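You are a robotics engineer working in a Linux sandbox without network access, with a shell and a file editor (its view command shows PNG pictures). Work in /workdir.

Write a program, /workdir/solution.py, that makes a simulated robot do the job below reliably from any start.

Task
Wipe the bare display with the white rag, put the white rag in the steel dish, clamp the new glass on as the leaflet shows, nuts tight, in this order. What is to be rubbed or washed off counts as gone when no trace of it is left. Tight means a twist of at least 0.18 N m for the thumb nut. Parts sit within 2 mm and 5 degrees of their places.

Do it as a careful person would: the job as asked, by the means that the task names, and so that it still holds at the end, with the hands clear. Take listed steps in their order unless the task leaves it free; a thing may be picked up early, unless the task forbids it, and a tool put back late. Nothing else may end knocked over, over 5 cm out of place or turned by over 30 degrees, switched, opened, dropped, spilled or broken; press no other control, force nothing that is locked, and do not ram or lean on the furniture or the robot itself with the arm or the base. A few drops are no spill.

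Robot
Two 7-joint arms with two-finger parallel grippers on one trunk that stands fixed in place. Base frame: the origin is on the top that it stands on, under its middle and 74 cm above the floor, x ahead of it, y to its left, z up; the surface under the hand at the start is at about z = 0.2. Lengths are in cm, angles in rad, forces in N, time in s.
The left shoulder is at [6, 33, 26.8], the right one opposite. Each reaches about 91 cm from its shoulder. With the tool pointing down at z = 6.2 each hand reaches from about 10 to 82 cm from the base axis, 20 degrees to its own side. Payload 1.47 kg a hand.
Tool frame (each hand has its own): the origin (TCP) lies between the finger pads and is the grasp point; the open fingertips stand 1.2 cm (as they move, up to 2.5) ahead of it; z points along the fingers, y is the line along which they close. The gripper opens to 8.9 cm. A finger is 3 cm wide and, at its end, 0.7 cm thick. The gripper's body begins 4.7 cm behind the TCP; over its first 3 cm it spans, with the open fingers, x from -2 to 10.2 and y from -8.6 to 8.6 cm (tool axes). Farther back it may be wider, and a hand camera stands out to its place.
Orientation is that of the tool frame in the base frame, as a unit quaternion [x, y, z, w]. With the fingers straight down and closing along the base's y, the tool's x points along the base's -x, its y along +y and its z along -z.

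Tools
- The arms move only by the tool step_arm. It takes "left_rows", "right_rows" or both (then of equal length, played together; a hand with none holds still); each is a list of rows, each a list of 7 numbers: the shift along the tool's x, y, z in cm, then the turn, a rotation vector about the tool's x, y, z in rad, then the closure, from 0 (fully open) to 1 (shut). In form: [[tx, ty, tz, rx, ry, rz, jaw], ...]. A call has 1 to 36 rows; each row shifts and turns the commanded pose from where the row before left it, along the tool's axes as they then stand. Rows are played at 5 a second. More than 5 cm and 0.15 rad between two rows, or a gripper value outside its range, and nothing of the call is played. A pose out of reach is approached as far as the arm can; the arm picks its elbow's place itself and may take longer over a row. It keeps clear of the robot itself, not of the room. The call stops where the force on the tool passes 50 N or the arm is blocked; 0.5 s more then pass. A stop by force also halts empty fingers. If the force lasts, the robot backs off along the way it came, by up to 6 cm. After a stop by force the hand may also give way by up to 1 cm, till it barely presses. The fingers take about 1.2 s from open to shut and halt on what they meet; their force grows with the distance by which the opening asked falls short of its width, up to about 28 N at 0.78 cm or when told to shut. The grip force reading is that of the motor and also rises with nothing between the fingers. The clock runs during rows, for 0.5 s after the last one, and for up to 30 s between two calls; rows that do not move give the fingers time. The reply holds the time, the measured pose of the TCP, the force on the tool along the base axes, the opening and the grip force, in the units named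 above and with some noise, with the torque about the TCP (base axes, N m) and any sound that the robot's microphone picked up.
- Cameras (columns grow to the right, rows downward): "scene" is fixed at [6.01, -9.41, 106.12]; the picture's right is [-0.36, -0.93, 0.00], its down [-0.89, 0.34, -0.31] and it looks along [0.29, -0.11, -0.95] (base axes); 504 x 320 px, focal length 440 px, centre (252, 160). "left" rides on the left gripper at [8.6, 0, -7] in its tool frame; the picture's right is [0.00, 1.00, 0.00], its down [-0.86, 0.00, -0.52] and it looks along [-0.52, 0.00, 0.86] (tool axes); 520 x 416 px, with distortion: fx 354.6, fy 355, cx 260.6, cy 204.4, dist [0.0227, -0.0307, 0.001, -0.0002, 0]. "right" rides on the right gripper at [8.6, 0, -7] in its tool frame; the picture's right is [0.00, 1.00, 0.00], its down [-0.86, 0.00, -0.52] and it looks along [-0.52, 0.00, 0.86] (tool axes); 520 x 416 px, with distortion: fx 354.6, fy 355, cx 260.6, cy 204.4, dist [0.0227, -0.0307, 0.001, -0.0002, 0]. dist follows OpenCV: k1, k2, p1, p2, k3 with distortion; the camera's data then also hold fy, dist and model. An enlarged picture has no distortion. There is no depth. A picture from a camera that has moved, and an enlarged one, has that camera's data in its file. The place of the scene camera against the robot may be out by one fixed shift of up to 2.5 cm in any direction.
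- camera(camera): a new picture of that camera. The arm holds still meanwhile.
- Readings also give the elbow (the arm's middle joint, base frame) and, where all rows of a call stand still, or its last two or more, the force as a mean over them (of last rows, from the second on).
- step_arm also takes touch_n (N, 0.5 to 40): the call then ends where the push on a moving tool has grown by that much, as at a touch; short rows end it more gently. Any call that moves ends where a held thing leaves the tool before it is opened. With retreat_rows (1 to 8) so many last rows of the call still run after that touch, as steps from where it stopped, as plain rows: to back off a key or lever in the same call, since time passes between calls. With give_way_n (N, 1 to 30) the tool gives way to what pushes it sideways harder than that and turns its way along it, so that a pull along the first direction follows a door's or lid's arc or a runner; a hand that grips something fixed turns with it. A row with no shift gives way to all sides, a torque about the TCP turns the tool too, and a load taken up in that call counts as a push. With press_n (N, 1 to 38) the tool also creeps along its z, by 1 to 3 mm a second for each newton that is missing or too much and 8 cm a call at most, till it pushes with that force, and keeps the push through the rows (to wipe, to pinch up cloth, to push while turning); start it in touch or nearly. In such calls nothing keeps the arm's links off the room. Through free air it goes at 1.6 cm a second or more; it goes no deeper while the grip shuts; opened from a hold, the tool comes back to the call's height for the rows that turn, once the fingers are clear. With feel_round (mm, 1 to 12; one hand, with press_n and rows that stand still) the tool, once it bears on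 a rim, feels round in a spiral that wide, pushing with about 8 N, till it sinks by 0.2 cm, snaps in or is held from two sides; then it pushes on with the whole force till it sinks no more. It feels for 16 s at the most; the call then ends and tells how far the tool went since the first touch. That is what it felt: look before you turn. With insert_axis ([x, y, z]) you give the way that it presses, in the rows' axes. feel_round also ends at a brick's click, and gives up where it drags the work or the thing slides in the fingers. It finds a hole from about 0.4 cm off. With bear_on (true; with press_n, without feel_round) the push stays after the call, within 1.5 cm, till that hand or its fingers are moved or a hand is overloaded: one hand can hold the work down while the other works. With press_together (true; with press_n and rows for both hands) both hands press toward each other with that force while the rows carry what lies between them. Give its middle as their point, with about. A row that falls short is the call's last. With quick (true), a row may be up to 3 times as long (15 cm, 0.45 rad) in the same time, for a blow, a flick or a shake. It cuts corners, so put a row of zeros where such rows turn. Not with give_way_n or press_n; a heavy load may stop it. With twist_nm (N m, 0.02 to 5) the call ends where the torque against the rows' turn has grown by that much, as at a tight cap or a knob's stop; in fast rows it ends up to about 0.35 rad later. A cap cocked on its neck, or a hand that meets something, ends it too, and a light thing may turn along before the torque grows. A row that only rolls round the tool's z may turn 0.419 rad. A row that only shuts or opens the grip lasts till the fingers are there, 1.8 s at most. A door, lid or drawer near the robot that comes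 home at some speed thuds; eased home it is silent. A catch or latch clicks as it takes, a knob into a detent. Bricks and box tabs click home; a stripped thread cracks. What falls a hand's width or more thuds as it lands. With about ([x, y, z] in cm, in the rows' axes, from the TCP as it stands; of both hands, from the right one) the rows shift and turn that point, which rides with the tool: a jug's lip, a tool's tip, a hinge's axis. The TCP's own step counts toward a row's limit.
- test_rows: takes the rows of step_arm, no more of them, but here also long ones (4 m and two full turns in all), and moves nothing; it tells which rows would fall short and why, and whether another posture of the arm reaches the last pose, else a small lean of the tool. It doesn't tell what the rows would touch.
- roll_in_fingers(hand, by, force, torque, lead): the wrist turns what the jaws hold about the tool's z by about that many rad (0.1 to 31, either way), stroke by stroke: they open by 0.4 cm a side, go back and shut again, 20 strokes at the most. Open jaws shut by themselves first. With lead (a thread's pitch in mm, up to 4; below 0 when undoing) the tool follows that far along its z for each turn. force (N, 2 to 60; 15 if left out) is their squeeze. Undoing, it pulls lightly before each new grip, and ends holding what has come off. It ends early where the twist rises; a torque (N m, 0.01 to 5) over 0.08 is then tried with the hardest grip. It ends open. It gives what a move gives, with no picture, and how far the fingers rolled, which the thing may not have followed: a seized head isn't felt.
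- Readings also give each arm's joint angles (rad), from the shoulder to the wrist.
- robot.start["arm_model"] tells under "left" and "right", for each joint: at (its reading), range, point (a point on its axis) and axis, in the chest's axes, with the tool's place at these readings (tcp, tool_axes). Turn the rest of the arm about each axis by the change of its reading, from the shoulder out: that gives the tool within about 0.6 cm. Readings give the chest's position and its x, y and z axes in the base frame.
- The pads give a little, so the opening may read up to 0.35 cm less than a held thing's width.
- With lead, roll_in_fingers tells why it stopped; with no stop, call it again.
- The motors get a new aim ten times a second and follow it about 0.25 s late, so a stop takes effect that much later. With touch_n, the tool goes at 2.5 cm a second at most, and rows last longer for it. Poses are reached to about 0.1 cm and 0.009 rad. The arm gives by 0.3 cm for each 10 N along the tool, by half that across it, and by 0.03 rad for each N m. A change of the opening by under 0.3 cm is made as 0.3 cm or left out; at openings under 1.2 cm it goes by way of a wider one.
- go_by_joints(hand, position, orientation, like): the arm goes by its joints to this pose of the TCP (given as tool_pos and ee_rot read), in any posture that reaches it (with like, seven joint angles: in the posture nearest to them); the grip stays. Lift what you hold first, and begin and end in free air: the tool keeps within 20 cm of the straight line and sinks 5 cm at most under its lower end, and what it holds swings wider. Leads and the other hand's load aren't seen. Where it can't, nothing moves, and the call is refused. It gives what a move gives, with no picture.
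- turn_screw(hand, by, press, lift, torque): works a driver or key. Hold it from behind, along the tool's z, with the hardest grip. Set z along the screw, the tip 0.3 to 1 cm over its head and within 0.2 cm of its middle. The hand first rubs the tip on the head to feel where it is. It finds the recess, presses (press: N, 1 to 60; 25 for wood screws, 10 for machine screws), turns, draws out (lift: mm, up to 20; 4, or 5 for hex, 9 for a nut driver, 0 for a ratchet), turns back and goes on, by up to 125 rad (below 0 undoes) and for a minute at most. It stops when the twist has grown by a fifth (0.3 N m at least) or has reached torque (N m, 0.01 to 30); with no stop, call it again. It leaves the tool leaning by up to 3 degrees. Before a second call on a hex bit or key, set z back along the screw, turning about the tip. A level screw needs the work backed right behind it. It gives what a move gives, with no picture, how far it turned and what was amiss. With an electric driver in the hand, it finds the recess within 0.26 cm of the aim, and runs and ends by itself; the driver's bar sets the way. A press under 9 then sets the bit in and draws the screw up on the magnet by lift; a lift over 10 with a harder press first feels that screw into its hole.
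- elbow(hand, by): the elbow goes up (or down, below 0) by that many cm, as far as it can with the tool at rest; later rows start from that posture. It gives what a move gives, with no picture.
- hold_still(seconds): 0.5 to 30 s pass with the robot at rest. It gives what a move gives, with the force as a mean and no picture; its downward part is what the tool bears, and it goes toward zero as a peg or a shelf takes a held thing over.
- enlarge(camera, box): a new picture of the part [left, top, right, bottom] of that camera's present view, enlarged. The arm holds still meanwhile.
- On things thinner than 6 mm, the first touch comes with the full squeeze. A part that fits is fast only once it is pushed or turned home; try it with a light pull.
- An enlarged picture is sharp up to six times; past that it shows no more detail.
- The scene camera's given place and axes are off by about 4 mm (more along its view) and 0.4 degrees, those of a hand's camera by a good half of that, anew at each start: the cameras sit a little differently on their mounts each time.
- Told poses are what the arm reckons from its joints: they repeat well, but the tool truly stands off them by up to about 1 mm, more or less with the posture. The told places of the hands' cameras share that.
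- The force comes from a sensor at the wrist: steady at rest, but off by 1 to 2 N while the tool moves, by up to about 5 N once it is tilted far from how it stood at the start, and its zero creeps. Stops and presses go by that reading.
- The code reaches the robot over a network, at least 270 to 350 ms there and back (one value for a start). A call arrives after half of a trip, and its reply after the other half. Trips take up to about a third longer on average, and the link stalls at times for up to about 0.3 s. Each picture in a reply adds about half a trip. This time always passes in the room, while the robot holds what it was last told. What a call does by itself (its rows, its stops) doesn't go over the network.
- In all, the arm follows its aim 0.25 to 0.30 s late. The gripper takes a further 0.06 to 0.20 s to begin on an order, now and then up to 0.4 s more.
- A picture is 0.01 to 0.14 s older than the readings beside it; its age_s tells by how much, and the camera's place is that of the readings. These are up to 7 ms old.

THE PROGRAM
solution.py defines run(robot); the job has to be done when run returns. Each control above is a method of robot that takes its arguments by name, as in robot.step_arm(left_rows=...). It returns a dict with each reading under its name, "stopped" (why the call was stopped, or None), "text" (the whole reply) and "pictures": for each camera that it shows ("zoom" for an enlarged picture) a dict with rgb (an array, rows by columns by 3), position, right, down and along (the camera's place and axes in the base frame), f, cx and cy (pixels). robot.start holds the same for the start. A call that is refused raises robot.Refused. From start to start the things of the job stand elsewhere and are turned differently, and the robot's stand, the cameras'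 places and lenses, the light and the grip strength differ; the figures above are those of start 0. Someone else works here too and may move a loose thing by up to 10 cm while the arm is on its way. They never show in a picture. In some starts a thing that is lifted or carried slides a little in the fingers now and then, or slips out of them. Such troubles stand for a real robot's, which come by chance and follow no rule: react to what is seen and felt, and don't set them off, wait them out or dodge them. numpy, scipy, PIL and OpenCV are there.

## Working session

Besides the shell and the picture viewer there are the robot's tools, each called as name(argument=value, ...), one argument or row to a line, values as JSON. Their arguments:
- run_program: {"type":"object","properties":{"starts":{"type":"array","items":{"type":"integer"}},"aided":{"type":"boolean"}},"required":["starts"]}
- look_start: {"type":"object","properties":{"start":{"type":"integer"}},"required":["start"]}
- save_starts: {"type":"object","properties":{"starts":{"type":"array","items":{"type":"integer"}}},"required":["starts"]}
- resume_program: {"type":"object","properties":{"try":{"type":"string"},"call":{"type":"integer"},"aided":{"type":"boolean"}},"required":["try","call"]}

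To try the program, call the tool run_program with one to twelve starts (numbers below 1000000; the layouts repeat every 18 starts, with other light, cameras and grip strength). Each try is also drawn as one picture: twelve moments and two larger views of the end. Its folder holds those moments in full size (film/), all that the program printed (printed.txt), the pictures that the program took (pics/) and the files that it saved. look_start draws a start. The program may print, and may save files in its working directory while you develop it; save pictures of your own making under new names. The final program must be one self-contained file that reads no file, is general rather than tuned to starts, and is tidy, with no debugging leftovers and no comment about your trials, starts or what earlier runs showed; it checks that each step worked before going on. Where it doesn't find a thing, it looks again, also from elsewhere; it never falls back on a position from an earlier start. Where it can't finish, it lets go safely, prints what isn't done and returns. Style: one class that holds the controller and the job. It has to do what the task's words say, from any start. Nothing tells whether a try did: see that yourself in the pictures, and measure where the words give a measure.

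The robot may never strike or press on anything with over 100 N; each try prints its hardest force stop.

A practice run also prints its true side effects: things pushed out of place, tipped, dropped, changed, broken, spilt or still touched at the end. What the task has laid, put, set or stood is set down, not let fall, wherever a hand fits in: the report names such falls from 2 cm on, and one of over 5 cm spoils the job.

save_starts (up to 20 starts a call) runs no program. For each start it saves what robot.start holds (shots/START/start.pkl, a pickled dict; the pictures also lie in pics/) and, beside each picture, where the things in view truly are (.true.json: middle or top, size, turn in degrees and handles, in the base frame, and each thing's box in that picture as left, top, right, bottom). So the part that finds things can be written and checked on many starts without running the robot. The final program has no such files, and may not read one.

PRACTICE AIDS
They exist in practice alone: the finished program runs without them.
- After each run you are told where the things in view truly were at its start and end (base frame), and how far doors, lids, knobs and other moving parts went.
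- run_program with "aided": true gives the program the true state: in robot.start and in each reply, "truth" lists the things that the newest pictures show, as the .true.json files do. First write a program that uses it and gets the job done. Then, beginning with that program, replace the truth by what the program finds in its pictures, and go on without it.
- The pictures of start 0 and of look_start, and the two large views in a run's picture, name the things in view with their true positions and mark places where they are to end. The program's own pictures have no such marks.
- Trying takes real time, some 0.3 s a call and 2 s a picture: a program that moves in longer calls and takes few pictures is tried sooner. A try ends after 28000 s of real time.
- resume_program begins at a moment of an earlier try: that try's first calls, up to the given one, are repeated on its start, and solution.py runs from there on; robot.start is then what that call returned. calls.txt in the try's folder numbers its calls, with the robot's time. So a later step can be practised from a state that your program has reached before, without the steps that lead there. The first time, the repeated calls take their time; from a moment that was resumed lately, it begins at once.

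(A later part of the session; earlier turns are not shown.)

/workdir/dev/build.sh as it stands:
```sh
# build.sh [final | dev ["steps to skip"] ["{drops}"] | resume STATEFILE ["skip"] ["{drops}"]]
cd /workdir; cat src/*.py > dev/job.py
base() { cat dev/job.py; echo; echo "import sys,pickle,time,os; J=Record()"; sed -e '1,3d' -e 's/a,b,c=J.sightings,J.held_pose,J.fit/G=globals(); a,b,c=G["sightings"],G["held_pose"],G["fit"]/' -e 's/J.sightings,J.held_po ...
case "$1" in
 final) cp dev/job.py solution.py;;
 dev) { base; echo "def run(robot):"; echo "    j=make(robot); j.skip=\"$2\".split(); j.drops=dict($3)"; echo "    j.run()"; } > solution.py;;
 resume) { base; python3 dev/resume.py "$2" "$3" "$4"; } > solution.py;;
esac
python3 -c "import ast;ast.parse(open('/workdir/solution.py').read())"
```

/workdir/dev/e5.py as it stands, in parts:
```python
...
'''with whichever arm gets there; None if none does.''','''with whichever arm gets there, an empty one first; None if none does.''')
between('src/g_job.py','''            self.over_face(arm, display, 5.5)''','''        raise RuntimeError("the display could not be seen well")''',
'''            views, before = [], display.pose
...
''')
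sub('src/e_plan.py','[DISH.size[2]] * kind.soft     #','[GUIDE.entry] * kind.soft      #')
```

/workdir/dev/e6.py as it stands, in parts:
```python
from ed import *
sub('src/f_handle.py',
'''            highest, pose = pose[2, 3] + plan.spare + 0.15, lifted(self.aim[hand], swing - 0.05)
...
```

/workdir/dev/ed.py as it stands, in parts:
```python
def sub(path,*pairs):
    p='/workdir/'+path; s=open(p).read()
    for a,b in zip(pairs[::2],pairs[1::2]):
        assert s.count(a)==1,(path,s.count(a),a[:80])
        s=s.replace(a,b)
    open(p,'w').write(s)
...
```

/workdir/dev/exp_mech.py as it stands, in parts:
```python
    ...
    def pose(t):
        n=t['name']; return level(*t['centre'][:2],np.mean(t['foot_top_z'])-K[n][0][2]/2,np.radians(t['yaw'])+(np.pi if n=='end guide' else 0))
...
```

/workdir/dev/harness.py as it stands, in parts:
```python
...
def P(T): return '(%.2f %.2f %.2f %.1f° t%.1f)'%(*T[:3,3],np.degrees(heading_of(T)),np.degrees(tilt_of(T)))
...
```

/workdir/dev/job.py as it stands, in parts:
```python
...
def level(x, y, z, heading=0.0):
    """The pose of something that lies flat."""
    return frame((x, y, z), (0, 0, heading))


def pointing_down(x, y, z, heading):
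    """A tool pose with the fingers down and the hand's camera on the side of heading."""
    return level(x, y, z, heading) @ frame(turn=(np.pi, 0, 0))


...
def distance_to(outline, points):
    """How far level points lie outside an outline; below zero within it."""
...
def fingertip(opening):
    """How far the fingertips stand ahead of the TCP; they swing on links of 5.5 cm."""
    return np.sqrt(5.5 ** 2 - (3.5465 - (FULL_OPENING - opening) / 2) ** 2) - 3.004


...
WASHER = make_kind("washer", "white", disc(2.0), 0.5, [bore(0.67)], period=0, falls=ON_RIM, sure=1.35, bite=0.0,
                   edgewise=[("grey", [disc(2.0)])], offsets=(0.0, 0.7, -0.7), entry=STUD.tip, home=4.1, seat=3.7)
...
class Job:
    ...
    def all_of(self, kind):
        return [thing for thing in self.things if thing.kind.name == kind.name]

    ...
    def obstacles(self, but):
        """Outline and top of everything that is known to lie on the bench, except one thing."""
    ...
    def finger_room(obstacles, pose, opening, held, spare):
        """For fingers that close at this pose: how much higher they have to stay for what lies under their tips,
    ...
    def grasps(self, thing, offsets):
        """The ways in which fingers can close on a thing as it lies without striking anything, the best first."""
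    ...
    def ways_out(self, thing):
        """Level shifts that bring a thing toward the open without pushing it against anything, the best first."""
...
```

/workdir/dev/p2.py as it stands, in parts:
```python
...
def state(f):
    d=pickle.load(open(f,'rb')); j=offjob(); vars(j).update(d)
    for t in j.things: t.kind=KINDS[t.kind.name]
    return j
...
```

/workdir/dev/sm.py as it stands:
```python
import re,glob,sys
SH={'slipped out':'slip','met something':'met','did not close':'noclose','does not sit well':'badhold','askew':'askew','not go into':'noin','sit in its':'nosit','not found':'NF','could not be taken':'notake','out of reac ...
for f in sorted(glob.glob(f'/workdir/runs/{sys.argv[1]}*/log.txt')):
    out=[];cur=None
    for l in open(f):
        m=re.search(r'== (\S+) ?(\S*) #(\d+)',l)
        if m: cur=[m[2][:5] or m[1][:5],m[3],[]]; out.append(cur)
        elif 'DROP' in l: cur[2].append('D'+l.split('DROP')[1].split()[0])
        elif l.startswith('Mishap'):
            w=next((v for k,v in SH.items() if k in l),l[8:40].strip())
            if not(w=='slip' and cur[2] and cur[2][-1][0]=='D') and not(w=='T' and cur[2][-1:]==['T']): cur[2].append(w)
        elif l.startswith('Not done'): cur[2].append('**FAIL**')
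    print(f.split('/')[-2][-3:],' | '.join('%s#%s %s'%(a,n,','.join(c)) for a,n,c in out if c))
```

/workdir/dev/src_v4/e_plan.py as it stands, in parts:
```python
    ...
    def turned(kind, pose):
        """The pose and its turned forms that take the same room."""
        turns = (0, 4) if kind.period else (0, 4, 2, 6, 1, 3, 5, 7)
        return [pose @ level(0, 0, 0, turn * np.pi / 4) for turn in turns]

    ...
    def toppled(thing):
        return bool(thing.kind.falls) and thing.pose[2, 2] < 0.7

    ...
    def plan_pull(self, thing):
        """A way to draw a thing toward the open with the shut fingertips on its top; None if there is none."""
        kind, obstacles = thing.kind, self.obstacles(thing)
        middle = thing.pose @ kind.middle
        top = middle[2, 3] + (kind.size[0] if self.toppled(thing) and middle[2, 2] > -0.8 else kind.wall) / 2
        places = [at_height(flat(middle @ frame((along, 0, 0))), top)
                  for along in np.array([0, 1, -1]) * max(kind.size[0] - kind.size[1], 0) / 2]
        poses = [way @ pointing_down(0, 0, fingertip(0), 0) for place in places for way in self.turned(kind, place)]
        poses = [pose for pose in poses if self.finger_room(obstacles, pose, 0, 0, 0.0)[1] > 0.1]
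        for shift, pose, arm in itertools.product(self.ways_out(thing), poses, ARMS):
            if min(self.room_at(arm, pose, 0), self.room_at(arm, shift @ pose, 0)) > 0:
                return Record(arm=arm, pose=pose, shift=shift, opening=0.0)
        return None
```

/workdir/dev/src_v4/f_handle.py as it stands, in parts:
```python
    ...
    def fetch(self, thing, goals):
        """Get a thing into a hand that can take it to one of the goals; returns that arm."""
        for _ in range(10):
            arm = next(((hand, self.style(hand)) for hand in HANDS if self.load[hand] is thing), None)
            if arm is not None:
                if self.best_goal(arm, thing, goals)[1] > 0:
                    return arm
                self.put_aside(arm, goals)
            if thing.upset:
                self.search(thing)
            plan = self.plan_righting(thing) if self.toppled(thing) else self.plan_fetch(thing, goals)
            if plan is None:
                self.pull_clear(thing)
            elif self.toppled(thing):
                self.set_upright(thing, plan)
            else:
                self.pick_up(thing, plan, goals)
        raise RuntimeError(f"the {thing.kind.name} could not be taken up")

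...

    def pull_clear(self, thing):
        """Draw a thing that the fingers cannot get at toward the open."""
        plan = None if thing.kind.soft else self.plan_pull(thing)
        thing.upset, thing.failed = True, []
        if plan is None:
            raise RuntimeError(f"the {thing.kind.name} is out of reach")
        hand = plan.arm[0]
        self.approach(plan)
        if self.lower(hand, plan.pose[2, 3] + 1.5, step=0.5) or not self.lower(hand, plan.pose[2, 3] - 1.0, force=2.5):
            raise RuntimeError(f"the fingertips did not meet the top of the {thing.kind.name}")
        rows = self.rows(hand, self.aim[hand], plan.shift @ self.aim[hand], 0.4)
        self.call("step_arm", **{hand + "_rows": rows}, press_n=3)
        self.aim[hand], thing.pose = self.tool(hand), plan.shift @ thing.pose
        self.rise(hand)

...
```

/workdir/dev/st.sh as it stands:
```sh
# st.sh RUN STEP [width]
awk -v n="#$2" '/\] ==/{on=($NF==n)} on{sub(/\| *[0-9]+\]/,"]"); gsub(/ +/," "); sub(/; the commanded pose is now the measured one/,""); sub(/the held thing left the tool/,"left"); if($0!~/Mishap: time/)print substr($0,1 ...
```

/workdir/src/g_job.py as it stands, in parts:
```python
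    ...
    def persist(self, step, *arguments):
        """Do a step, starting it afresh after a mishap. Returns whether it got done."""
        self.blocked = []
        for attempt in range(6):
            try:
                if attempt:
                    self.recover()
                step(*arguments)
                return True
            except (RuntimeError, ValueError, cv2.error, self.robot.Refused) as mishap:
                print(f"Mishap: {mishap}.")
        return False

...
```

```bash
cd /workdir/dev; cat > p3.py <<'E'
from p2 import *
for run,xy in (('469',(35.32,-28.01)),('471',(35.57,-10.47))):
    j=state(f'/workdir/runs/038_start{run}/state11.st'); j.bounds=j.jig['right'][:2,3]+(26,-62)
    ws=j.all_of(WASHER); t=[w for w in ws if w.pose[2,3]<2][-1 if run=='471' else -1]
    print(run,P(j.jig['right']),[(x.kind.name,P(x.pose)) for x in j.things if x.kind.name in('dish','rag','washer')])
    t.pose=level(*xy,0.24); t.examined=True
    G=j.grasps(t,WASHER.offsets); print(len(G),[(P(g.pose),round(g.merit,1)) for g in G[:5]])
    obs=j.obstacles(t)
    print([ (round(float(distance_to(o,np.array(xy))),2),round(top,1)) for o,top in obs if distance_to(o,np.array(xy))<5])
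    print([round(j.finger_room(obs,pointing_down(*xy,2.72,h),2.7,2.0,0.25)[1],2) for h in np.arange(12)*np.pi/12])
    print([round(j.finger_room(obs,pointing_down(*xy,3.2,h),0,0,0.0)[1],2) for h in np.arange(8)*np.pi/4], [s[:2,3] for s in j.ways_out(t)])
E
python3 p3.py
```

```text
469 (28.30 -19.96 0.00 90.0° t0.0) [('dish', '(41.50 -14.97 0.24 90.2° t0.9)'), ('rag', '(39.00 -26.80 0.20 180.0° t0.0)'), ('washer', '(36.67 -57.12 0.20 44.8° t0.0)'), ('washer', '(52.31 -52.34 0.18 0.0° t0.0)')]
0 []
[(1.51, 1.4), (1.17, np.float64(2.4)), (3.61, np.float64(2.6)), (4.89, np.float64(3.0)), (4.51, np.float64(3.7))]
[np.float64(-0.53), np.float64(-0.52), np.float64(-0.91), np.float64(-1.14), np.float64(-1.31), np.float64(-1.7), np.float64(-1.44), np.float64(-1.27), np.float64(-1.36), np.float64(-1.66), np.float64(-1.53), np.float64(-0.96)]
[np.float64(-0.52), np.float64(-0.64), np.float64(-0.1), np.float64(-0.33), np.float64(-0.52), np.float64(-0.64), np.float64(-0.1), np.float64(-0.33)] [array([ 0.77, -1.86]), array([-0.  , -2.01]), array([-0.57, -1.39]), array([0.  , 2.01]), array([-0.57,  1.39])]
471 (28.03 -19.89 0.00 89.9° t0.0) [('dish', '(42.26 -16.36 0.20 176.2° t1.0)'), ('rag', '(38.88 -26.24 0.20 175.9° t0.0)'), ('washer', '(41.84 -7.23 0.20 0.0° t0.0)'), ('washer', '(28.03 -29.49 3.70 89.9° t0.0)')]
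0 []
[(2.03, 1.4), (4.33, 2.6), (0.93, np.float64(0.6)), (0.93, np.float64(2.4)), (0.93, np.float64(2.4))]
[np.float64(-0.81), np.float64(-1.02), np.float64(-0.85), np.float64(-0.72), np.float64(-0.69), np.float64(-0.9), np.float64(-0.94), np.float64(-0.6), np.float64(-0.67), np.float64(-0.62), np.float64(-0.4), np.float64(-0.42)]
[np.float64(-0.36), np.float64(-0.01), np.float64(-0.38), np.float64(-0.4), np.float64(-0.36), np.float64(-0.01), np.float64(-0.38), np.float64(-0.4)] [array([0.  , 2.01]), array([0.77, 1.86]), array([-0.77,  1.86]), array([1.42, 1.42]), array([-1.06,  1.06]), array([-0.77, -1.86]), array([-1.06, -1.06])]
```

```bash
cd /workdir/dev; python3 - <<'E'
from ed import *
sub('src/e_plan.py','''        poses = [way @ pointing_down(0, 0, fingertip(0), 0) for place in places for way in self.turned(kind, place)]
''','''        poses = [way @ pointing_down(*aside, fingertip(0), 0) for aside in ((0, 0), (1.0, 0), (0, 0.7))
                 for place in places for way in self.turned(kind, place)]
''')
sub('src/f_handle.py','''            if plan is None:
                self.pull_clear(thing)
            elif self.toppled(thing):''','''            hemmed_in = plan is None or (plan.merit < -2 and thing.failed)
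            pull = self.plan_pull(thing) if hemmed_in and not thing.kind.soft else None
            if pull is not None:
                self.pull_clear(thing, pull)
            elif plan is None:
                thing.upset, thing.failed = True, []
                raise RuntimeError(f"the {thing.kind.name} is out of reach")
            elif self.toppled(thing):''','''    def pull_clear(self, thing):
        """Draw a thing that the fingers cannot get at toward the open."""
        plan = None if thing.kind.soft else self.plan_pull(thing)
        thing.upset, thing.failed = True, []
        if plan is None:
            raise RuntimeError(f"the {thing.kind.name} is out of reach")
        hand = plan.arm[0]
''','''    def pull_clear(self, thing, plan):
        """Draw a thing that the fingers cannot get at toward the open."""
        hand, thing.upset, thing.failed = plan.arm[0], True, []
''')
sub('src/g_job.py','for attempt in range(6):','for attempt in range(8):')
E
sh build.sh dev; cat >> p3.py <<'E'
    p=j.plan_pull(t); print('pull',p and (p.arm,P(p.pose),p.shift[:2,3]))
E
python3 p3.py | grep pull; cd ..; STEPS=1 sh dev/build.sh resume "038_469:10+ 038_473:10+ 038_474:10+ 038_476:10+ 038_471:11+ 038_465:6+"; head -3 runs/038_start469/calls.txt
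```

```text
pull (('right', 'folded'), '(34.62 -28.01 3.16 90.0° t0.0)', array([ 0.77, -1.86]))
pull (('right', 'folded'), '(34.87 -10.47 3.16 90.0° t0.0)', array([0.  , 2.01]))
1 3.6 s go_by_joints
2 10.1 s go_by_joints
3 10.5 s cameraruns/038_start469/state10.st resume call 225 time 507.1
runs/038_start473/state10.st resume call 175 time 333.4
runs/038_start474/state10.st resume call 318 time 661.0
runs/038_start476/state10.st resume call 284 time 578.1
runs/038_start471/state11.st resume call 210 time 382.3
runs/038_start465/state06.st resume call 85 time 180.7
```

```bash
cd /workdir; sed -i 's/^    cap=330/    cap=450/' dev/harness.py; sh dev/build.sh dev "wipe_display turn_nut secure_nut guide display glass pad plate nut" "washer=1"
```

```text
(no output)
```

run_program(
  starts=[465,466,467,468,469,470,471,472,473,474,475,476],
  aided=true,
)

```text
start 465: the program ran to its end; ended at 282 s after 142 calls; force stops 0; side effects: none; picture: runs/039_start465/film.png
truly, at the start (base frame, cm): white rag middle [38.9, -26.4, 1.5], its own corners [[40.5, -23.7, 2.2], [41.4, -24.4, 1.6], [41.2, -24.4, 1.0], [39.9, -24.1, 0.5]], 31% lying open; bare display middle [26.7, -0.6, 1.5], turned -13.0 degrees; dish top [41.5, -14.8, 0.6], turned -90.0 degrees; end guide middle [46.0, -61.6, 0.8], turned -14.0 degrees; cover glass middle [29.3, 10.1, 1.4], turned -13.0 degrees; silicone pad middle [41.4, -42.4, 0.6], turned 31.0 degrees; pressure plate middle [23.0, -48.8, 0.6], turned -118.0 degrees; nylon washer middle [40.6, -31.7, 0.5], turned 1.0 degrees; nylon washer middle [27.6, -63.5, 0.4], turned 55.0 degrees; thumb nut middle [47.6, -2.9, 0.9], turned 118.0 degrees; thumb nut middle [53.4, 0.3, 0.9], turned 134.0 degrees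; steel dish middle [41.5, -14.8, 1.3], turned -90.0 degrees; glass rest middle [28.1, 5.2, 0.8], turned -103.0 degrees; leaflet middle [62.5, -25.6, 13.5], turned -94.0 degrees
truly, at the end (base frame, cm): white rag middle [41.5, -13.8, 1.2], its own corners [[44.8, -10.5, 1.4], [44.5, -10.7, 2.1], [42.8, -18.0, 1.5], [43.2, -17.9, 1.0]], 55% lying open; bare display middle [26.7, -0.6, 1.5], turned -13.0 degrees; dish top [41.5, -14.8, 0.6], turned -90.0 degrees; end guide middle [46.0, -61.6, 0.8], turned -14.0 degrees; cover glass middle [29.3, 10.1, 1.4], turned -13.0 degrees; silicone pad middle [41.4, -42.4, 0.6], turned 31.0 degrees; pressure plate middle [23.0, -48.8, 0.6], turned -118.0 degrees; nylon washer middle [28.0, -10.4, 1.7], turned -118.0 degrees; thumb nut middle [47.6, -2.9, 0.9], turned 118.0 degrees; thumb nut middle [53.4, 0.3, 0.9], turned 134.0 degrees
The job is done.

start 466: the program ran to its end; ended at 727 s after 302 calls; force stops 0; side effects: none; picture: runs/039_start466/film.png
truly, at the start (base frame, cm): white rag middle [38.9, -21.4, 1.5], its own corners [[40.6, -18.7, 2.2], [41.4, -19.4, 1.6], [41.2, -19.4, 1.0], [39.9, -19.1, 0.5]], 31% lying open; bare display middle [19.6, 3.1, 1.4], turned 3.0 degrees; dish top [41.5, -9.8, 0.6], turned -90.0 degrees; end guide middle [29.0, -53.7, 0.8], turned 104.0 degrees; cover glass middle [19.1, 14.1, 1.3], turned 3.0 degrees; silicone pad middle [29.5, -42.3, 0.6], turned -101.0 degrees; pressure plate middle [20.0, -42.8, 0.6], turned -85.0 degrees; nylon washer middle [32.0, 6.1, 0.5], turned 7.0 degrees; nylon washer middle [38.4, -31.4, 0.5], turned 49.0 degrees; thumb nut middle [50.7, 5.0, 0.9], turned -113.0 degrees; thumb nut middle [35.0,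 13.0, 0.9], turned -165.0 degrees; steel dish middle [41.5, -9.8, 1.3], turned -90.0 degrees; leaflet middle [62.7, -26.5, 13.5], turned -104.0 degrees; stock carton middle [65.1, 36.4, 7.5], turned 3.0 degrees; stock carton middle [65.3, 36.7, 4.5], turned 0.0 degrees
truly, at the end (base frame, cm): white rag middle [41.4, -8.6, 1.3], its own corners [[45.1, -5.7, 1.5], [44.7, -6.1, 2.1], [42.0, -13.0, 1.6], [42.5, -12.9, 1.1]], 56% lying open; bare display middle [19.6, 3.1, 1.4], turned 3.0 degrees; dish top [41.5, -9.8, 0.6], turned -90.0 degrees; cover glass middle [19.1, 14.1, 1.3], turned 3.0 degrees; silicone pad middle [29.5, -42.3, 0.6], turned -101.0 degrees; pressure plate middle [20.0, -42.8, 0.6], turned -85.0 degrees; nylon washer middle [28.0, -5.4, 1.7], turned 32.0 degrees; nylon washer middle [28.0, -24.6, 1.7], turned -112.0 degrees; thumb nut middle [50.7, 5.0, 0.9], turned -113.0 degrees; thumb nut middle [35.0, 13.0, 0.9], turned -165.0 degrees; stock carton middle [65.1, 36.4, 7.5], turned 3.0 degrees; stock carton middle [65.3, 36.7, 4.5], turned 0.0 degrees; stock carton middle [65.5, 37.0, 1.5], turned -2.0 degrees
The job is done.

start 467: the program ran to its end; ended at 274 s after 137 calls; force stops 0; side effects: none; picture: runs/039_start467/film.png
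truly, at the start (base frame, cm): white rag middle [38.9, -31.3, 1.5], its own corners [[40.6, -28.7, 2.2], [41.4, -29.4, 1.6], [41.2, -29.4, 1.0], [39.9, -29.1, 0.5]], 31% lying open; bare display middle [19.5, -3.3, 1.5], turned -31.0 degrees; dish top [41.5, -19.8, 0.6], turned -90.0 degrees; end guide middle [41.9, -43.8, 0.8], turned -18.0 degrees; cover glass middle [25.1, 6.1, 1.4], turned -31.0 degrees; silicone pad middle [33.0, -43.2, 0.6], turned -86.0 degrees; pressure plate middle [19.4, -61.4, 0.6], turned 166.0 degrees; nylon washer middle [50.3, -60.1, 0.5], turned 61.0 degrees; nylon washer middle [40.3, -59.9, 0.5], turned 155.0 degrees; thumb nut middle [30.2, 15.9, 0.9], turned 10.0 degrees; thumb nut middle [31.8, -12.1, 0.9], turned 9.0 degrees; glass rest middle [22.6, 1.8, 0.8], turned -121.0 degrees; steel dish middle [41.5, -19.8, 1.3], turned -90.0 degrees
truly, at the end (base frame, cm): white rag middle [42.0, -21.8, 1.6], its own corners [[40.9, -25.8, 2.9], [40.4, -25.5, 3.1], [38.5, -18.7, 1.5], [38.8, -19.6, 1.0]], 53% lying open; bare display middle [19.5, -3.3, 1.5], turned -31.0 degrees; dish top [41.5, -19.8, 0.6], turned -90.0 degrees; end guide middle [41.9, -43.8, 0.8], turned -18.0 degrees; cover glass middle [25.1, 6.1, 1.4], turned -31.0 degrees; silicone pad middle [33.0, -43.2, 0.6], turned -86.0 degrees; pressure plate middle [19.4, -61.4, 0.6], turned 166.0 degrees; nylon washer middle [28.0, -34.6, 1.7], turned -137.0 degrees; nylon washer middle [28.0, -15.4, 1.7], turned 23.0 degrees; thumb nut middle [30.2, 15.9, 0.9], turned 10.0 degrees; thumb nut middle [31.8, -12.1, 0.9], turned 9.0 degrees
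The job is done.

start 468: the program ran to its end; ended at 257 s after 124 calls; force stops 0; side effects: none; picture: runs/039_start468/film.png
truly, at the start (base frame, cm): white rag middle [38.9, -31.3, 1.5], its own corners [[40.6, -28.7, 2.2], [41.4, -29.4, 1.6], [41.2, -29.4, 1.0], [39.9, -29.1, 0.5]], 31% lying open; bare display middle [25.2, -6.4, 1.5], turned -3.0 degrees; dish top [41.5, -19.8, 0.6], turned -90.0 degrees; end guide middle [29.3, -68.9, 0.7], turned 98.0 degrees; cover glass middle [25.8, 4.6, 1.4], turned -3.0 degrees; silicone pad middle [39.5, -45.8, 0.6], turned 40.0 degrees; pressure plate middle [19.2, -51.3, 0.6], turned 13.0 degrees; nylon washer middle [39.6, -36.8, 0.5], turned -12.0 degrees; nylon washer middle [34.6, -54.9, 0.5], turned 113.0 degrees; thumb nut middle [47.2, -4.2, 0.9], turned 62.0 degrees; thumb nut middle [42.7, 9.1, 0.9], turned -75.0 degrees; steel dish middle [41.5, -19.8, 1.3], turned -90.0 degrees; glass rest middle [25.6, -0.4, 0.8], turned -93.0 degrees; stock carton middle [65.1, 26.4, 7.5], turned 3.0 degrees; leaflet middle [61.4, -36.8, 13.5], turned -101.0 degrees; stock carton middle [65.3, 26.7, 4.5], turned 0.0 degrees
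truly, at the end (base frame, cm): white rag middle [41.2, -20.7, 2.1], its own corners [[38.6, -20.8, 3.8], [39.0, -18.5, 1.9], [37.8, -19.5, 1.1], [38.5, -21.3, 0.9]], 33% lying open; bare display middle [25.2, -6.4, 1.5], turned -3.0 degrees; dish top [41.5, -19.8, 0.6], turned -90.0 degrees; cover glass middle [25.8, 4.6, 1.4], turned -3.0 degrees; silicone pad middle [39.5, -45.8, 0.6], turned 40.0 degrees; pressure plate middle [19.2, -51.3, 0.6], turned 13.0 degrees; nylon washer middle [28.0, -15.4, 1.7], turned -67.0 degrees; thumb nut middle [47.2, -4.2, 0.9], turned 62.0 degrees; thumb nut middle [42.7, 9.1, 0.9], turned -75.0 degrees
The job is done.

start 469: the program ran to its end; ended at 313 s after 154 calls; force stops 0; side effects: none; picture: runs/039_start469/film.png
truly, at the start (base frame, cm): white rag middle [38.9, -26.3, 1.5], its own corners [[40.6, -23.7, 2.2], [41.4, -24.4, 1.6], [41.2, -24.4, 1.0], [39.9, -24.1, 0.5]], 31% lying open; bare display middle [27.8, 4.2, 1.5], turned -7.0 degrees; dish top [41.5, -14.8, 0.6], turned -90.0 degrees; end guide middle [29.5, -52.3, 0.8], turned -50.0 degrees; cover glass middle [29.2, 15.1, 1.4], turned -7.0 degrees; silicone pad middle [44.2, -38.4, 0.6], turned -108.0 degrees; pressure plate middle [19.9, -42.7, 0.6], turned -97.0 degrees; nylon washer middle [52.5, -52.1, 0.5], turned 175.0 degrees; nylon washer middle [36.6, -57.0, 0.5], turned 56.0 degrees; thumb nut middle [40.3, 7.3, 0.9], turned -169.0 degrees; thumb nut middle [45.6, -4.8, 0.9], turned -149.0 degrees; steel dish middle [41.5, -14.8, 1.3], turned -90.0 degrees; glass rest middle [28.6, 10.1, 0.8], turned -97.0 degrees; leaflet middle [64.0, -27.3, 13.5], turned -98.0 degrees; stock carton middle [65.1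, 31.4, 7.5], turned 3.0 degrees; stock carton middle [65.3, 31.7, 4.5], turned 0.0 degrees
truly, at the end (base frame, cm): white rag middle [41.4, -13.5, 1.3], its own corners [[44.5, -9.9, 1.1], [44.2, -10.2, 2.0], [43.1, -17.6, 1.6], [43.3, -17.5, 0.9]], 55% lying open; bare display middle [27.8, 4.2, 1.5], turned -7.0 degrees; dish top [41.5, -14.8, 0.6], turned -90.0 degrees; end guide middle [34.9, -52.6, 0.8], turned -46.0 degrees; cover glass middle [29.2, 15.1, 1.4], turned -7.0 degrees; silicone pad middle [44.2, -38.4, 0.6], turned -108.0 degrees; pressure plate middle [19.9, -42.7, 0.6], turned -97.0 degrees; nylon washer middle [28.0, -10.4, 1.7], turned 177.0 degrees; thumb nut middle [40.3, 7.3, 0.9], turned -169.0 degrees; thumb nut middle [45.6, -4.8, 0.9], turned -149.0 degrees; glass rest middle [28.6, 10.1, 0.8], turned -97.0 degrees
The job is done.

start 470: the program ran to its end; ended at 287 s after 141 calls; force stops 0; side effects: none; picture: runs/039_start470/film.png
truly, at the start (base frame, cm): white rag middle [38.9, -26.3, 1.5], its own corners [[40.6, -23.7, 2.2], [41.4, -24.4, 1.6], [41.2, -24.4, 1.0], [39.9, -24.1, 0.5]], 31% lying open; bare display middle [35.2, -1.9, 1.5], turned 10.0 degrees; dish top [43.8, -14.9, 0.6], turned 91.0 degrees; end guide middle [33.5, -56.5, 0.8], turned -88.0 degrees; cover glass middle [33.2, 8.9, 1.4], turned 10.0 degrees; silicone pad middle [37.1, -40.1, 0.6], turned -91.0 degrees; pressure plate middle [21.6, -49.5, 0.6], turned -107.0 degrees; nylon washer middle [35.1, -49.5, 0.5], turned 21.0 degrees; nylon washer middle [49.0, -32.1, 0.5], turned 99.0 degrees; thumb nut middle [46.5, -4.2, 0.9], turned 55.0 degrees; thumb nut middle [20.2, -12.3, 0.9], turned 162.0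 degrees; leaflet middle [65.0, -17.5, 13.5], turned -95.0 degrees; steel dish middle [43.8, -14.9, 1.3], turned 91.0 degrees; glass rest middle [34.1, 4.0, 0.8], turned -80.0 degrees; stock carton middle [65.1, 31.4, 7.5], turned 3.0 degrees; stock carton middle [65.3, 31.7, 4.5], turned 0.0 degrees
truly, at the end (base frame, cm): white rag middle [43.8, -13.8, 1.2], its own corners [[47.2, -10.5, 1.3], [46.8, -10.8, 1.9], [44.9, -18.1, 1.6], [45.4, -17.9, 1.0]], 56% lying open; bare display middle [35.2, -1.9, 1.5], turned 10.0 degrees; dish top [43.8, -14.9, 0.6], turned 91.0 degrees; end guide middle [33.5, -56.5, 0.8], turned -88.0 degrees; cover glass middle [33.2, 8.9, 1.4], turned 10.0 degrees; silicone pad middle [37.1, -40.1, 0.6], turned -91.0 degrees; pressure plate middle [21.6, -49.5, 0.6], turned -107.0 degrees; nylon washer middle [28.0, -10.4, 1.7], turned -110.0 degrees; thumb nut middle [46.5, -4.2, 0.9], turned 55.0 degrees; thumb nut middle [20.2, -12.3, 0.9], turned 162.0 degrees; stock carton middle [65.1, 31.4, 7.5], turned 3.0 degrees; stock carton middle [65.3, 31.7, 4.5], turned 0.0 degrees
The job is done.

start 471: the program ran to its end; ended at 647 s after 275 calls; force stops 0; side effects: none; picture: runs/039_start471/film.png
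truly, at the start (base frame, cm): white rag middle [38.9, -26.3, 1.5], its own corners [[40.6, -23.7, 2.2], [41.4, -24.4, 1.6], [41.2, -24.4, 1.0], [39.9, -24.1, 0.5]], 31% lying open; bare display middle [30.9, 2.0, 1.5], turned 15.0 degrees; dish top [42.5, -16.5, 0.6], turned 175.0 degrees; cover glass middle [28.0, 12.6, 1.4], turned 15.0 degrees; silicone pad middle [35.2, -41.1, 0.6], turned -68.0 degrees; pressure plate middle [21.7, -45.0, 0.6], turned -90.0 degrees; nylon washer middle [42.0, -7.1, 0.5], turned -74.0 degrees; nylon washer middle [47.0, -25.6, 0.5], turned -15.0 degrees; thumb nut middle [45.0, -35.9, 0.9], turned 165.0 degrees; thumb nut middle [46.1, 0.9, 0.9], turned -15.0 degrees; leaflet middle [63.2, -24.7, 13.5], turned -83.0 degrees; steel dish middle [42.5, -16.5, 1.3], turned 175.0 degrees; glass rest middle [29.3, 7.8, 0.8], turned -75.0 degrees; stock carton middle [65.1, 31.4, 7.5], turned 3.0 degrees; stock carton middle [65.3, 31.7, 4.5], turned 0.0 degrees
truly, at the end (base frame, cm): white rag middle [40.4, -16.5, 1.5], its own corners [[37.5, -13.0, 2.2], [38.4, -13.5, 3.4], [44.8, -15.6, 1.3], [44.3, -15.1, 1.0]], 54% lying open; bare display middle [30.9, 2.0, 1.5], turned 15.0 degrees; dish top [42.5, -16.5, 0.6], turned 175.0 degrees; end guide middle [31.0, -55.4, 0.8], turned -175.0 degrees; cover glass middle [28.0, 12.6, 1.4], turned 15.0 degrees; silicone pad middle [35.2, -41.1, 0.6], turned -68.0 degrees; pressure plate middle [21.7, -45.0, 0.6], turned -90.0 degrees; nylon washer middle [28.0, -29.5, 1.7], turned -17.0 degrees; thumb nut middle [45.0, -35.9, 0.9], turned 165.0 degrees; thumb nut middle [46.1, 0.9, 0.9], turned -15.0 degrees; stock carton middle [65.1, 31.4, 7.5], turned 3.0 degrees; stock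 carton middle [65.3, 31.7, 4.5], turned 0.0 degrees
Not done
The job is done.

start 472: the program ran to its end; ended at 288 s after 140 calls; force stops 0; side effects: none; picture: runs/039_start472/film.png
truly, at the start (base frame, cm): white rag middle [38.9, -31.3, 1.5], its own corners [[40.6, -28.7, 2.2], [41.4, -29.4, 1.6], [41.2, -29.4, 1.0], [39.9, -29.1, 0.5]], 31% lying open; bare display middle [20.9, -7.5, 1.5], turned -4.0 degrees; dish top [41.5, -19.8, 0.6], turned -90.0 degrees; end guide middle [42.7, -59.5, 0.8], turned -178.0 degrees; cover glass middle [21.8, 3.4, 1.4], turned -4.0 degrees; silicone pad middle [40.4, -43.2, 0.6], turned 169.0 degrees; pressure plate middle [20.1, -56.4, 0.6], turned 10.0 degrees; nylon washer middle [26.3, -67.6, 0.5], turned -171.0 degrees; nylon washer middle [45.2, -67.3, 0.5], turned 40.0 degrees; thumb nut middle [41.8, 7.6, 0.9], turned 42.0 degrees; steel dish middle [41.5, -19.8, 1.3], turned -90.0 degrees; glass rest middle [21.4, -1.6, 0.8], turned -94.0 degrees; leaflet middle [62.8, -18.5, 13.5], turned -90.0 degrees
truly, at the end (base frame, cm): white rag middle [42.0, -21.9, 1.6], its own corners [[40.9, -25.8, 2.9], [40.6, -25.5, 3.3], [38.4, -18.9, 1.7], [38.7, -19.4, 1.0]], 52% lying open; bare display middle [20.9, -7.5, 1.5], turned -4.0 degrees; dish top [41.5, -19.8, 0.6], turned -90.0 degrees; end guide middle [42.7, -59.5, 0.8], turned -178.0 degrees; cover glass middle [21.8, 3.4, 1.4], turned -4.0 degrees; silicone pad middle [40.4, -43.2, 0.6], turned 169.0 degrees; pressure plate middle [20.1, -56.4, 0.6], turned 10.0 degrees; thumb nut middle [19.1, -19.7, 0.7], turned 140.0 degrees; thumb nut middle [41.8, 7.6, 0.9], turned 42.0 degrees
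The job is done.

start 473: the program ran to its end; ended at 290 s after 137 calls; force stops 0; side effects: none; picture: runs/039_start473/film.png
truly, at the start (base frame, cm): white rag middle [38.9, -26.4, 1.5], its own corners [[40.5, -23.7, 2.2], [41.4, -24.4, 1.6], [41.2, -24.4, 1.0], [39.9, -24.1, 0.5]], 31% lying open; bare display middle [23.1, -2.0, 1.5], turned -16.0 degrees; dish top [42.9, -11.6, 0.6], turned 78.0 degrees; end guide middle [48.0, -54.6, 0.8], turned 160.0 degrees; cover glass middle [26.1, 8.5, 1.4], turned -16.0 degrees; silicone pad middle [37.7, -39.7, 0.6], turned -85.0 degrees; pressure plate middle [19.5, -45.9, 0.6], turned -97.0 degrees; nylon washer middle [45.0, -25.0, 0.5], turned 22.0 degrees; nylon washer middle [35.7, -64.8, 0.3], turned -153.0 degrees; thumb nut middle [26.2, 20.7, 0.9], turned -111.0 degrees; thumb nut middle [39.9, 11.8, 0.9], turned -20.0 degrees; leaflet middle [63.4, -11.7, 13.5], turned -84.0 degrees; steel dish middle [42.9, -11.6, 1.3], turned 78.0 degrees; glass rest middle [24.7, 3.7, 0.8], turned -106.0 degrees; stock carton middle [65.1, 31.4, 7.5], turned 3.0 degrees; stock carton middle [65.3, 31.7, 4.5], turned 0.0 degrees
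truly, at the end (base frame, cm): white rag middle [43.2, -10.4, 1.3], its own corners [[47.4, -8.3, 1.4], [47.0, -8.6, 2.1], [42.9, -14.9, 1.5], [43.4, -14.8, 1.0]], 56% lying open; bare display middle [23.1, -2.0, 1.5], turned -16.0 degrees; dish top [42.9, -11.6, 0.6], turned 78.0 degrees; end guide middle [48.0, -54.6, 0.8], turned 160.0 degrees; cover glass middle [26.1, 8.5, 1.4], turned -16.0 degrees; silicone pad middle [37.7, -39.7, 0.6], turned -85.0 degrees; pressure plate middle [19.5, -45.9, 0.6], turned -97.0 degrees; nylon washer middle [28.0, -10.4, 1.7], turned -62.0 degrees; nylon washer middle [27.9, -29.6, 1.7], turned 114.0 degrees; thumb nut middle [26.2, 20.7, 0.9], turned -111.0 degrees; thumb nut middle [39.9, 11.8, 0.9], turned -20.0 degrees; stock carton middle [65.1, 31.4, 7.5], turned 3.0 degrees; stock carton middle [65.3, 31.7, 4.5], turned 0.0 degrees
The job is done.

start 474: the program ran to its end; ended at 449 s after 225 calls; force stops 0; side effects: none; picture: runs/039_start474/film.png
truly, at the start (base frame, cm): white rag middle [33.9, -31.3, 1.5], its own corners [[35.6, -28.7, 2.2], [36.4, -29.4, 1.6], [36.2, -29.4, 1.0], [34.9, -29.1, 0.5]], 31% lying open; bare display middle [17.1, -1.6, 1.5], turned 1.0 degrees; dish top [36.5, -19.8, 0.6], turned -90.0 degrees; end guide middle [42.1, -62.2, 0.8], turned -79.0 degrees; cover glass middle [16.9, 9.4, 1.4], turned 1.0 degrees; silicone pad middle [24.6, -44.9, 0.6], turned -82.0 degrees; pressure plate middle [15.4, -61.6, 0.6], turned -177.0 degrees; nylon washer middle [47.0, -44.5, 0.5], turned -71.0 degrees; nylon washer middle [33.1, -43.6, 0.5], turned 71.0 degrees; thumb nut middle [32.9, -3.9, 0.9], turned 105.0 degrees; thumb nut middle [27.8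, 0.9, 0.9], turned 0.0 degrees; leaflet middle [57.6, -16.4, 13.5], turned -85.0 degrees; steel dish middle [36.5, -19.8, 1.3], turned -90.0 degrees; glass rest middle [17.0, 4.4, 0.8], turned -89.0 degrees; stock carton middle [60.1, 26.4, 7.5], turned 3.0 degrees; stock carton middle [60.3, 26.7, 4.5], turned 0.0 degrees
truly, at the end (base frame, cm): white rag middle [36.3, -18.0, 1.4], its own corners [[39.8, -14.9, 1.9], [39.2, -15.5, 3.0], [37.4, -22.3, 1.5], [37.8, -22.0, 1.0]], 55% lying open; bare display middle [17.1, -1.6, 1.5], turned 1.0 degrees; dish top [36.5, -19.8, 0.6], turned -90.0 degrees; end guide middle [42.1, -62.2, 0.8], turned -79.0 degrees; cover glass middle [16.9, 9.4, 1.4], turned 1.0 degrees; silicone pad middle [24.6, -44.9, 0.6], turned -82.0 degrees; pressure plate middle [15.4, -61.6, 0.6], turned -177.0 degrees; thumb nut middle [32.9, -3.9, 0.9], turned 105.0 degrees; thumb nut middle [27.8, 0.9, 0.9], turned 0.0 degrees; stock carton middle [60.1, 26.4, 7.5], turned 3.0 degrees; stock carton middle [60.3, 26.7, 4.5], turned 0.0 degrees; stock carton middle [60.5, 27.0, 1.5], turned -2.0 degrees; steel dish middle [36.5, -19.8, 1.3], turned -90.0 degrees
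Mishap: the fingers did not close on the washer.
Not done
The job is done.

start 475: the program ran to its end; ended at 272 s after 135 calls; force stops 0; side effects: none; picture: runs/039_start475/film.png
truly, at the start (base frame, cm): white rag middle [38.9, -21.4, 1.5], its own corners [[40.6, -18.7, 2.2], [41.4, -19.4, 1.6], [41.2, -19.4, 1.0], [39.9, -19.1, 0.5]], 31% lying open; bare display middle [29.6, 9.2, 1.5], turned 23.0 degrees; dish top [41.5, -9.8, 0.6], turned -90.0 degrees; end guide middle [23.1, -55.1, 0.8], turned -136.0 degrees; cover glass middle [25.2, 19.3, 1.4], turned 23.0 degrees; silicone pad middle [38.8, -32.7, 0.6], turned -115.0 degrees; pressure plate middle [19.7, -34.1, 0.6], turned -88.0 degrees; nylon washer middle [44.5, -44.9, 0.5], turned 93.0 degrees; nylon washer middle [31.8, -49.5, 0.5], turned -41.0 degrees; thumb nut middle [33.5, 0.3, 0.9], turned 75.0 degrees; thumb nut middle [42.0, 7.1, 0.9], turned 33.0 degrees; leaflet middle [65.3, -14.0, 13.5], turned -94.0 degrees; steel dish middle [41.5, -9.8, 1.3], turned -90.0 degrees; glass rest middle [27.2, 14.7, 0.8], turned -67.0 degrees
truly, at the end (base frame, cm): white rag middle [41.8, -8.0, 1.4], its own corners [[45.0, -4.5, 1.4], [44.6, -5.2, 2.8], [43.2, -12.2, 1.4], [43.7, -11.9, 0.9]], 55% lying open; bare display middle [29.6, 9.2, 1.5], turned 23.0 degrees; dish top [41.5, -9.8, 0.6], turned -90.0 degrees; end guide middle [23.1, -55.1, 0.8], turned -136.0 degrees; cover glass middle [25.2, 19.3, 1.4], turned 23.0 degrees; silicone pad middle [38.8, -32.7, 0.6], turned -115.0 degrees; pressure plate middle [19.7, -34.1, 0.6], turned -88.0 degrees; nylon washer middle [28.1, -5.4, 1.7], turned -36.0 degrees; nylon washer middle [28.0, -24.7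, 1.7], turned -155.0 degrees; thumb nut middle [33.5, 0.3, 0.9], turned 75.0 degrees; thumb nut middle [42.0, 7.1, 0.9], turned 33.0 degrees; glass rest middle [27.2, 14.7, 0.8], turned -67.0 degrees; stock carton middle [65.1, 36.4, 7.5], turned 3.0 degrees; stock carton middle [65.3, 36.7, 4.5], turned 0.0 degrees; stock carton middle [65.5, 37.0, 1.5], turned -2.0 degrees
The job is done.

start 476: the program ran to its end; ended at 324 s after 157 calls; force stops 0; side effects: none; picture: runs/039_start476/film.png
truly, at the start (base frame, cm): white rag middle [38.9, -26.4, 1.5], its own corners [[40.5, -23.7, 2.2], [41.4, -24.4, 1.6], [41.2, -24.4, 1.0], [39.9, -24.1, 0.5]], 31% lying open; bare display middle [24.1, -0.9, 1.5], turned -14.0 degrees; dish top [42.5, -8.4, 0.6], turned -179.0 degrees; end guide middle [44.4, -33.3, 0.8], turned 25.0 degrees; cover glass middle [26.8, 9.8, 1.4], turned -14.0 degrees; silicone pad middle [40.2, -44.1, 0.6], turned -22.0 degrees; pressure plate middle [19.6, -54.9, 0.6], turned -121.0 degrees; nylon washer middle [38.1, -60.6, 0.5], turned 148.0 degrees; thumb nut middle [20.1, -14.7, 0.9], turned 90.0 degrees; thumb nut middle [40.5, 4.5, 0.9], turned 125.0 degrees; steel dish middle [42.5, -8.4, 1.3], turned -179.0 degrees; leaflet middle [64.2, -18.1, 13.5], turned -98.0 degrees; glass rest middle [25.6, 4.9, 0.8], turned -104.0 degrees; stock carton middle [65.1, 31.4, 7.5], turned 3.0 degrees; stock carton middle [65.3, 31.7, 4.5], turned 0.0 degrees
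truly, at the end (base frame, cm): white rag middle [44.3, -7.8, 1.7], its own corners [[48.0, -10.6, 1.3], [47.1, -10.6, 2.3], [41.4, -9.5, 3.0], [40.5, -9.7, 1.5]], 48% lying open; bare display middle [24.1, -0.9, 1.5], turned -14.0 degrees; dish top [42.5, -8.4, 0.6], turned -179.0 degrees; end guide middle [44.4, -33.3, 0.8], turned 25.0 degrees; cover glass middle [26.8, 9.8, 1.4], turned -14.0 degrees; pressure plate middle [19.6, -54.9, 0.6], turned -121.0 degrees; nylon washer middle [28.0, -10.4, 1.7], turned 30.0 degrees; thumb nut middle [20.1, -14.7, 0.9], turned 90.0 degrees; thumb nut middle [40.5, 4.5, 0.9], turned 125.0 degrees; stock carton middle [65.1, 31.4, 7.5], turned 3.0 degrees; stock carton middle [65.3, 31.7, 4.5], turned 0.0 degrees
The job is done.
```

```bash
cd /workdir; python3 dev/sm.py 039; grep -c RIGHT runs/039*/log.txt | grep -v ':0'; grep -l "t90" runs/039*/log.txt; for a in 466:10 471:10 471:11 474:10 474:11; do echo $a; sh dev/st.sh 039_start${a%:*} ${a#*:} 150 | grep -v -e ' grip' -e 'lower to' -e ' hold' | head -22; done
```

```text
465 washe#10 D0.0 | washe#11 D0.6
466 washe#10 D0.0 | washe#11 D0.6
467 washe#10 D0.3 | washe#11 D0.0
468 washe#10 D1.0 | washe#11 D0.6
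469 washe#10 D0.0,noclose | washe#11 D0.0
470 washe#10 D1.0 | washe#11 D0.0
471 washe#10 D0.0 | washe#11 D0.0,noclose,NF,T,**FAIL**
472 washe#10 D0.3 | washe#11 D0.0
473 washe#10 D0.3 | washe#11 D0.3
474 washe#10 noclose,D0.0,badhold,badhold,badhold,badhold,badhold,badhold,**FAIL** | washe#11 D0.0
475 washe#10 D0.3 | washe#11 D0.6
476 washe#10 D0.0 | washe#11 D0.6,badhold
runs/039_start466/log.txt:1
runs/039_start471/log.txt:1
runs/039_start466/log.txt
runs/039_start471/log.txt
466:10
[ 106.8] == place_on_jig washer #10
[ 115.5] confirm 16 washer True (38.41 -31.47 0.23 0.0° t0.1) 0.99+0.83/1.00 TRUE [38.4, -31.4] [0.2, 0.7] y49.0 t0
[ 115.5] take ('right', 'folded') (38.22 -31.59 2.72 60.0° t0.0) open 3.4 merit 3.54 off 0.0 FEEL 
[ 129.6] DROP 0.0 (38.42 -31.51 8.40 60.0° t0.0)
[ 134.6] LOST in step_arm None [[27.98, 48.03, 22.03], [38.41, -31.48, 8.4]] [6.0, 1.35]
Mishap: the washer slipped out of the fingers.
[ 145.8] examine 18 washer True (38.45 -31.46 0.27 60.0° t0.0) 0.89+0.81/1.00 0.85+0.81/1.00 0.84+0.81/1.00 TRUE [38.4, -31.4] [0.2, 0.7] y38.0 t0
[ 158.0] verify 19 True (38.47 -31.46 0.27 60.0° t0.0) 0.90/1.00
[ 158.0] take ('right', 'folded') (38.45 -31.46 2.72 -120.0° t0.0) open 3.4 merit 3.84 off 0.0 FEEL 
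[ 187.6] STOPPED step_arm stopped in row 3 (right hand): it sank and bears again, or is held from two sides
[ 187.6] FELT {'the right tool went since the first touch': [-0.02, -0.09, -2.14]}
[ 190.6] sits 22 False (-0.05 0.01 0.03 -0.0° t0.1) 0.33/1.00 TRUE [28.0, -24.6] [1.4, 1.9] y-112.0 t0
471:10
[ 108.9] == place_on_jig washer #10
[ 113.3] confirm 16 washer True (46.88 -25.59 0.21 0.0° t0.1) 0.98+0.85/1.00 TRUE [47.0, -25.6] [0.2, 0.7] y-15.0 t0
[ 113.3] take ('left', 'upright') (46.80 -25.17 2.72 -90.0° t0.0) open 3.4 merit 3.83 off -0.0 FEEL 
[ 126.4] DROP 0.0 (46.86 -25.62 9.77 -90.1° t0.1)
[ 131.1] LOST in step_arm None [[46.86, -25.62, 9.78], [14.01, -57.02, 10.96]] [1.44, 8.88]
Mishap: the washer slipped out of the fingers.
[ 151.1] examine 18 washer True (46.99 -25.47 0.27 -90.1° t0.0) 0.87+0.90/1.00 0.83+0.91/1.00 0.83+0.90/1.00 TRUE [46.9, -25.6] [0.2, 0.7] y-27.0 t0
[ 162.9] verify 19 True (46.99 -25.48 0.25 -90.1° t0.0) 0.92/1.00
[ 162.9] take ('right', 'folded') (46.99 -25.47 2.72 89.9° t0.0) open 3.4 merit 3.84 off 0.0 FEEL 
[ 188.0] sits 22 False (-0.03 0.02 0.02 -0.0° t0.1) 0.25/1.00 TRUE [28.0, -29.5] [1.4, 1.9] y-17.0 t0
471:11
[ 188.0] == place_on_jig washer #11
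[ 192.2] confirm 23 washer True (42.08 -7.03 0.21 0.0° t0.1) 0.99+0.92/1.00 TRUE [42.0, -7.1] [0.2, 0.7] y-74.0 t0
[ 192.2] take ('right', 'folded') (41.84 -7.23 2.72 135.0° t0.0) open 3.4 merit 3.84 off 0.0 FEEL 
[ 206.1] DROP 0.0 (42.08 -7.01 7.32 134.8° t0.0)
[ 211.1] LOST in step_arm None [[28.02, 48.0, 22.05], [42.08, -7.01, 7.3]] [1.44, 1.44]
Mishap: the washer slipped out of the fingers.
[ 253.1] examine 27 washer False (42.08 -7.01 0.20 134.8° t0.0) 0.05+0.78/1.00 -0.07+0.73/1.00 TRUE [41.6, -6.6] [-0.2, 2.4] y-23.0 t90
[ 314.5] examine 33 washer True (29.84 -14.03 2.69 -164.1° t73.7) 0.44+0.91/0.94 0.37+0.79/0.95 TRUE [41.6, -6.6] [-0.2, 2.4] y-23.0 t90
[ 314.5] RIGHT ('left', 'upright') goal (36.00 -6.24 1.45 -90.0° t78.5) [-0.83 1.53 1.11 2.59 0. -0.24 -1.88]
[ 333.0] take ('left', 'upright') (29.84 -15.35 5.08 -90.1° t8.6) open 3.4 merit -0.59 off 0.7 FEEL 
Mishap: the fingers did not close on the washer.
[ 362.2] examine 35 washer False (29.84 -14.03 2.69 -164.1° t73.7) TRUE [41.6, -6.6] [-0.2, 2.4] y-23.0 t90
[ 389.8] examine 40 washer False (29.84 -14.03 2.69 -164.1° t73.7) TRUE [41.6, -6.6] [-0.2, 2.4] y-23.0 t90
[ 439.5] examine 48 washer False (29.84 -14.03 2.69 -164.1° t73.7) TRUE [41.6, -6.6] [-0.2, 2.4] y-23.0 t90
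[ 468.6] examine 52 washer False (29.84 -14.03 2.69 -164.1° t73.7) TRUE [41.6, -6.6] [-0.2, 2.4] y-23.0 t90
[ 505.9] examine 57 washer False (29.84 -14.03 2.69 -164.1° t73.7) TRUE [41.6, -6.6] [-0.2, 2.4] y-23.0 t90
[ 536.9] examine 62 washer False (29.84 -14.03 2.69 -164.1° t73.7) TRUE [41.6, -6.6] [-0.2, 2.4] y-23.0 t90
[ 569.8] examine 68 washer False (29.84 -14.03 2.69 -164.1° t73.7) TRUE [41.6, -6.6] [-0.2, 2.4] y-23.0 t90
Mishap: the washer was not found.
Not done place_on_jig washer
474:10
[ 110.4] == place_on_jig washer #10
[ 121.7] confirm 16 washer True (47.11 -44.35 0.22 0.0° t0.0) 0.98+0.81/1.00 TRUE [47.0, -44.5] [0.2, 0.7] y-71.0 t0
[ 121.7] take ('right', 'folded') (47.16 -44.39 2.72 90.0° t0.0) open 3.4 merit 3.47 off 0.0 FEEL 
Mishap: the fingers did not close on the washer.
[ 157.7] examine 20 washer True (45.26 -34.92 0.27 0.0° t0.0) 0.87+0.74/1.00 0.84+0.77/1.00 TRUE [45.2, -35.1] [0.2, 0.7] y-73.0 t0
[ 169.8] verify 21 True (45.25 -34.92 0.27 0.0° t0.0) 0.90/1.00
[ 169.8] take ('right', 'folded') (45.26 -34.92 2.72 -150.0° t0.0) open 3.4 merit 2.95 off -0.0 FEEL 
[ 183.2] DROP 0.0 (45.22 -34.92 7.96 -150.1° t0.0)
[ 188.3] LOST in step_arm None [[28.02, 48.01, 22.04], [45.23, -34.89, 8.0]] [6.03, 1.44]
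Mishap: the washer slipped out of the fingers.
[ 200.1] examine 23 washer True (45.29 -34.55 0.24 -150.0° t0.0) 0.88+0.77/1.00 0.84+0.79/1.00 0.83+0.79/1.00 TRUE [45.2, -34.7] [0.2, 0.7] y-85.0 t0
[ 213.8] verify 24 True (45.29 -34.54 0.25 -150.0° t0.0) 0.83/1.00
[ 213.8] take ('right', 'folded') (45.29 -34.55 2.72 165.0° t0.0) open 3.4 merit 3.69 off -0.0 FEEL 
Mishap: the washer does not sit well in the fingers.
[ 238.7] aside (45.97 -34.02 0.20 179.8° t0.0)
[ 241.1] confirm 26 washer True (45.99 -33.91 0.21 179.8° t0.0) 0.96+0.88/1.00 TRUE [45.9, -34.0] [0.2, 0.7] y-67.0 t0
[ 241.1] take ('right', 'folded') (45.97 -34.02 2.72 179.8° t0.0) open 3.4 merit 3.83 off -0.0 FEEL 
Mishap: the washer does not sit well in the fingers.
[ 265.9] aside (46.04 -33.98 0.20 179.8° t0.0)
[ 268.4] confirm 28 washer True (46.00 -33.86 0.22 179.8° t0.1) 0.96+0.88/1.00 TRUE [45.9, -34.0] [0.2, 0.7] y-68.0 t0
[ 268.4] take ('right', 'folded') (46.04 -33.98 2.72 179.8° t0.0) open 3.4 merit 3.83 off -0.0 FEEL 
Mishap: the washer does not sit well in the fingers.
474:11
[ 373.8] == place_on_jig washer #11
[ 376.8] confirm 36 washer True (33.21 -43.50 0.21 0.0° t0.1) 0.86+0.81/1.00 TRUE [33.1, -43.6] [0.2, 0.7] y71.0 t0
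[ 376.8] take ('right', 'folded') (33.26 -43.57 2.72 150.0° t0.0) open 3.4 merit 3.84 off 0.0 FEEL 
[ 389.4] DROP 0.0 (33.24 -43.53 8.62 149.9° t0.0)
[ 394.1] LOST in step_arm None [[28.02, 48.01, 22.04], [33.24, -43.52, 8.63]] [6.03, 1.44]
Mishap: the washer slipped out of the fingers.
[ 405.1] examine 38 washer True (33.20 -43.55 0.24 149.9° t0.0) 0.85+0.74/1.00 0.80+0.76/1.00 0.80+0.75/1.00 TRUE [33.1, -43.7] [0.2, 0.7] y83.0 t0
[ 416.0] verify 39 True (33.21 -43.55 0.25 149.9° t0.1) 0.79/1.00
[ 416.0] take ('right', 'folded') (33.20 -43.55 2.72 -30.1° t0.0) open 3.4 merit 3.83 off 0.0 FEEL 
[ 442.7] sits 42 False (0.06 -0.02 -0.04 -0.0° t0.0) 0.42/1.00 TRUE [23.0, -15.5] [1.4, 1.9] y-155.0 t0
```

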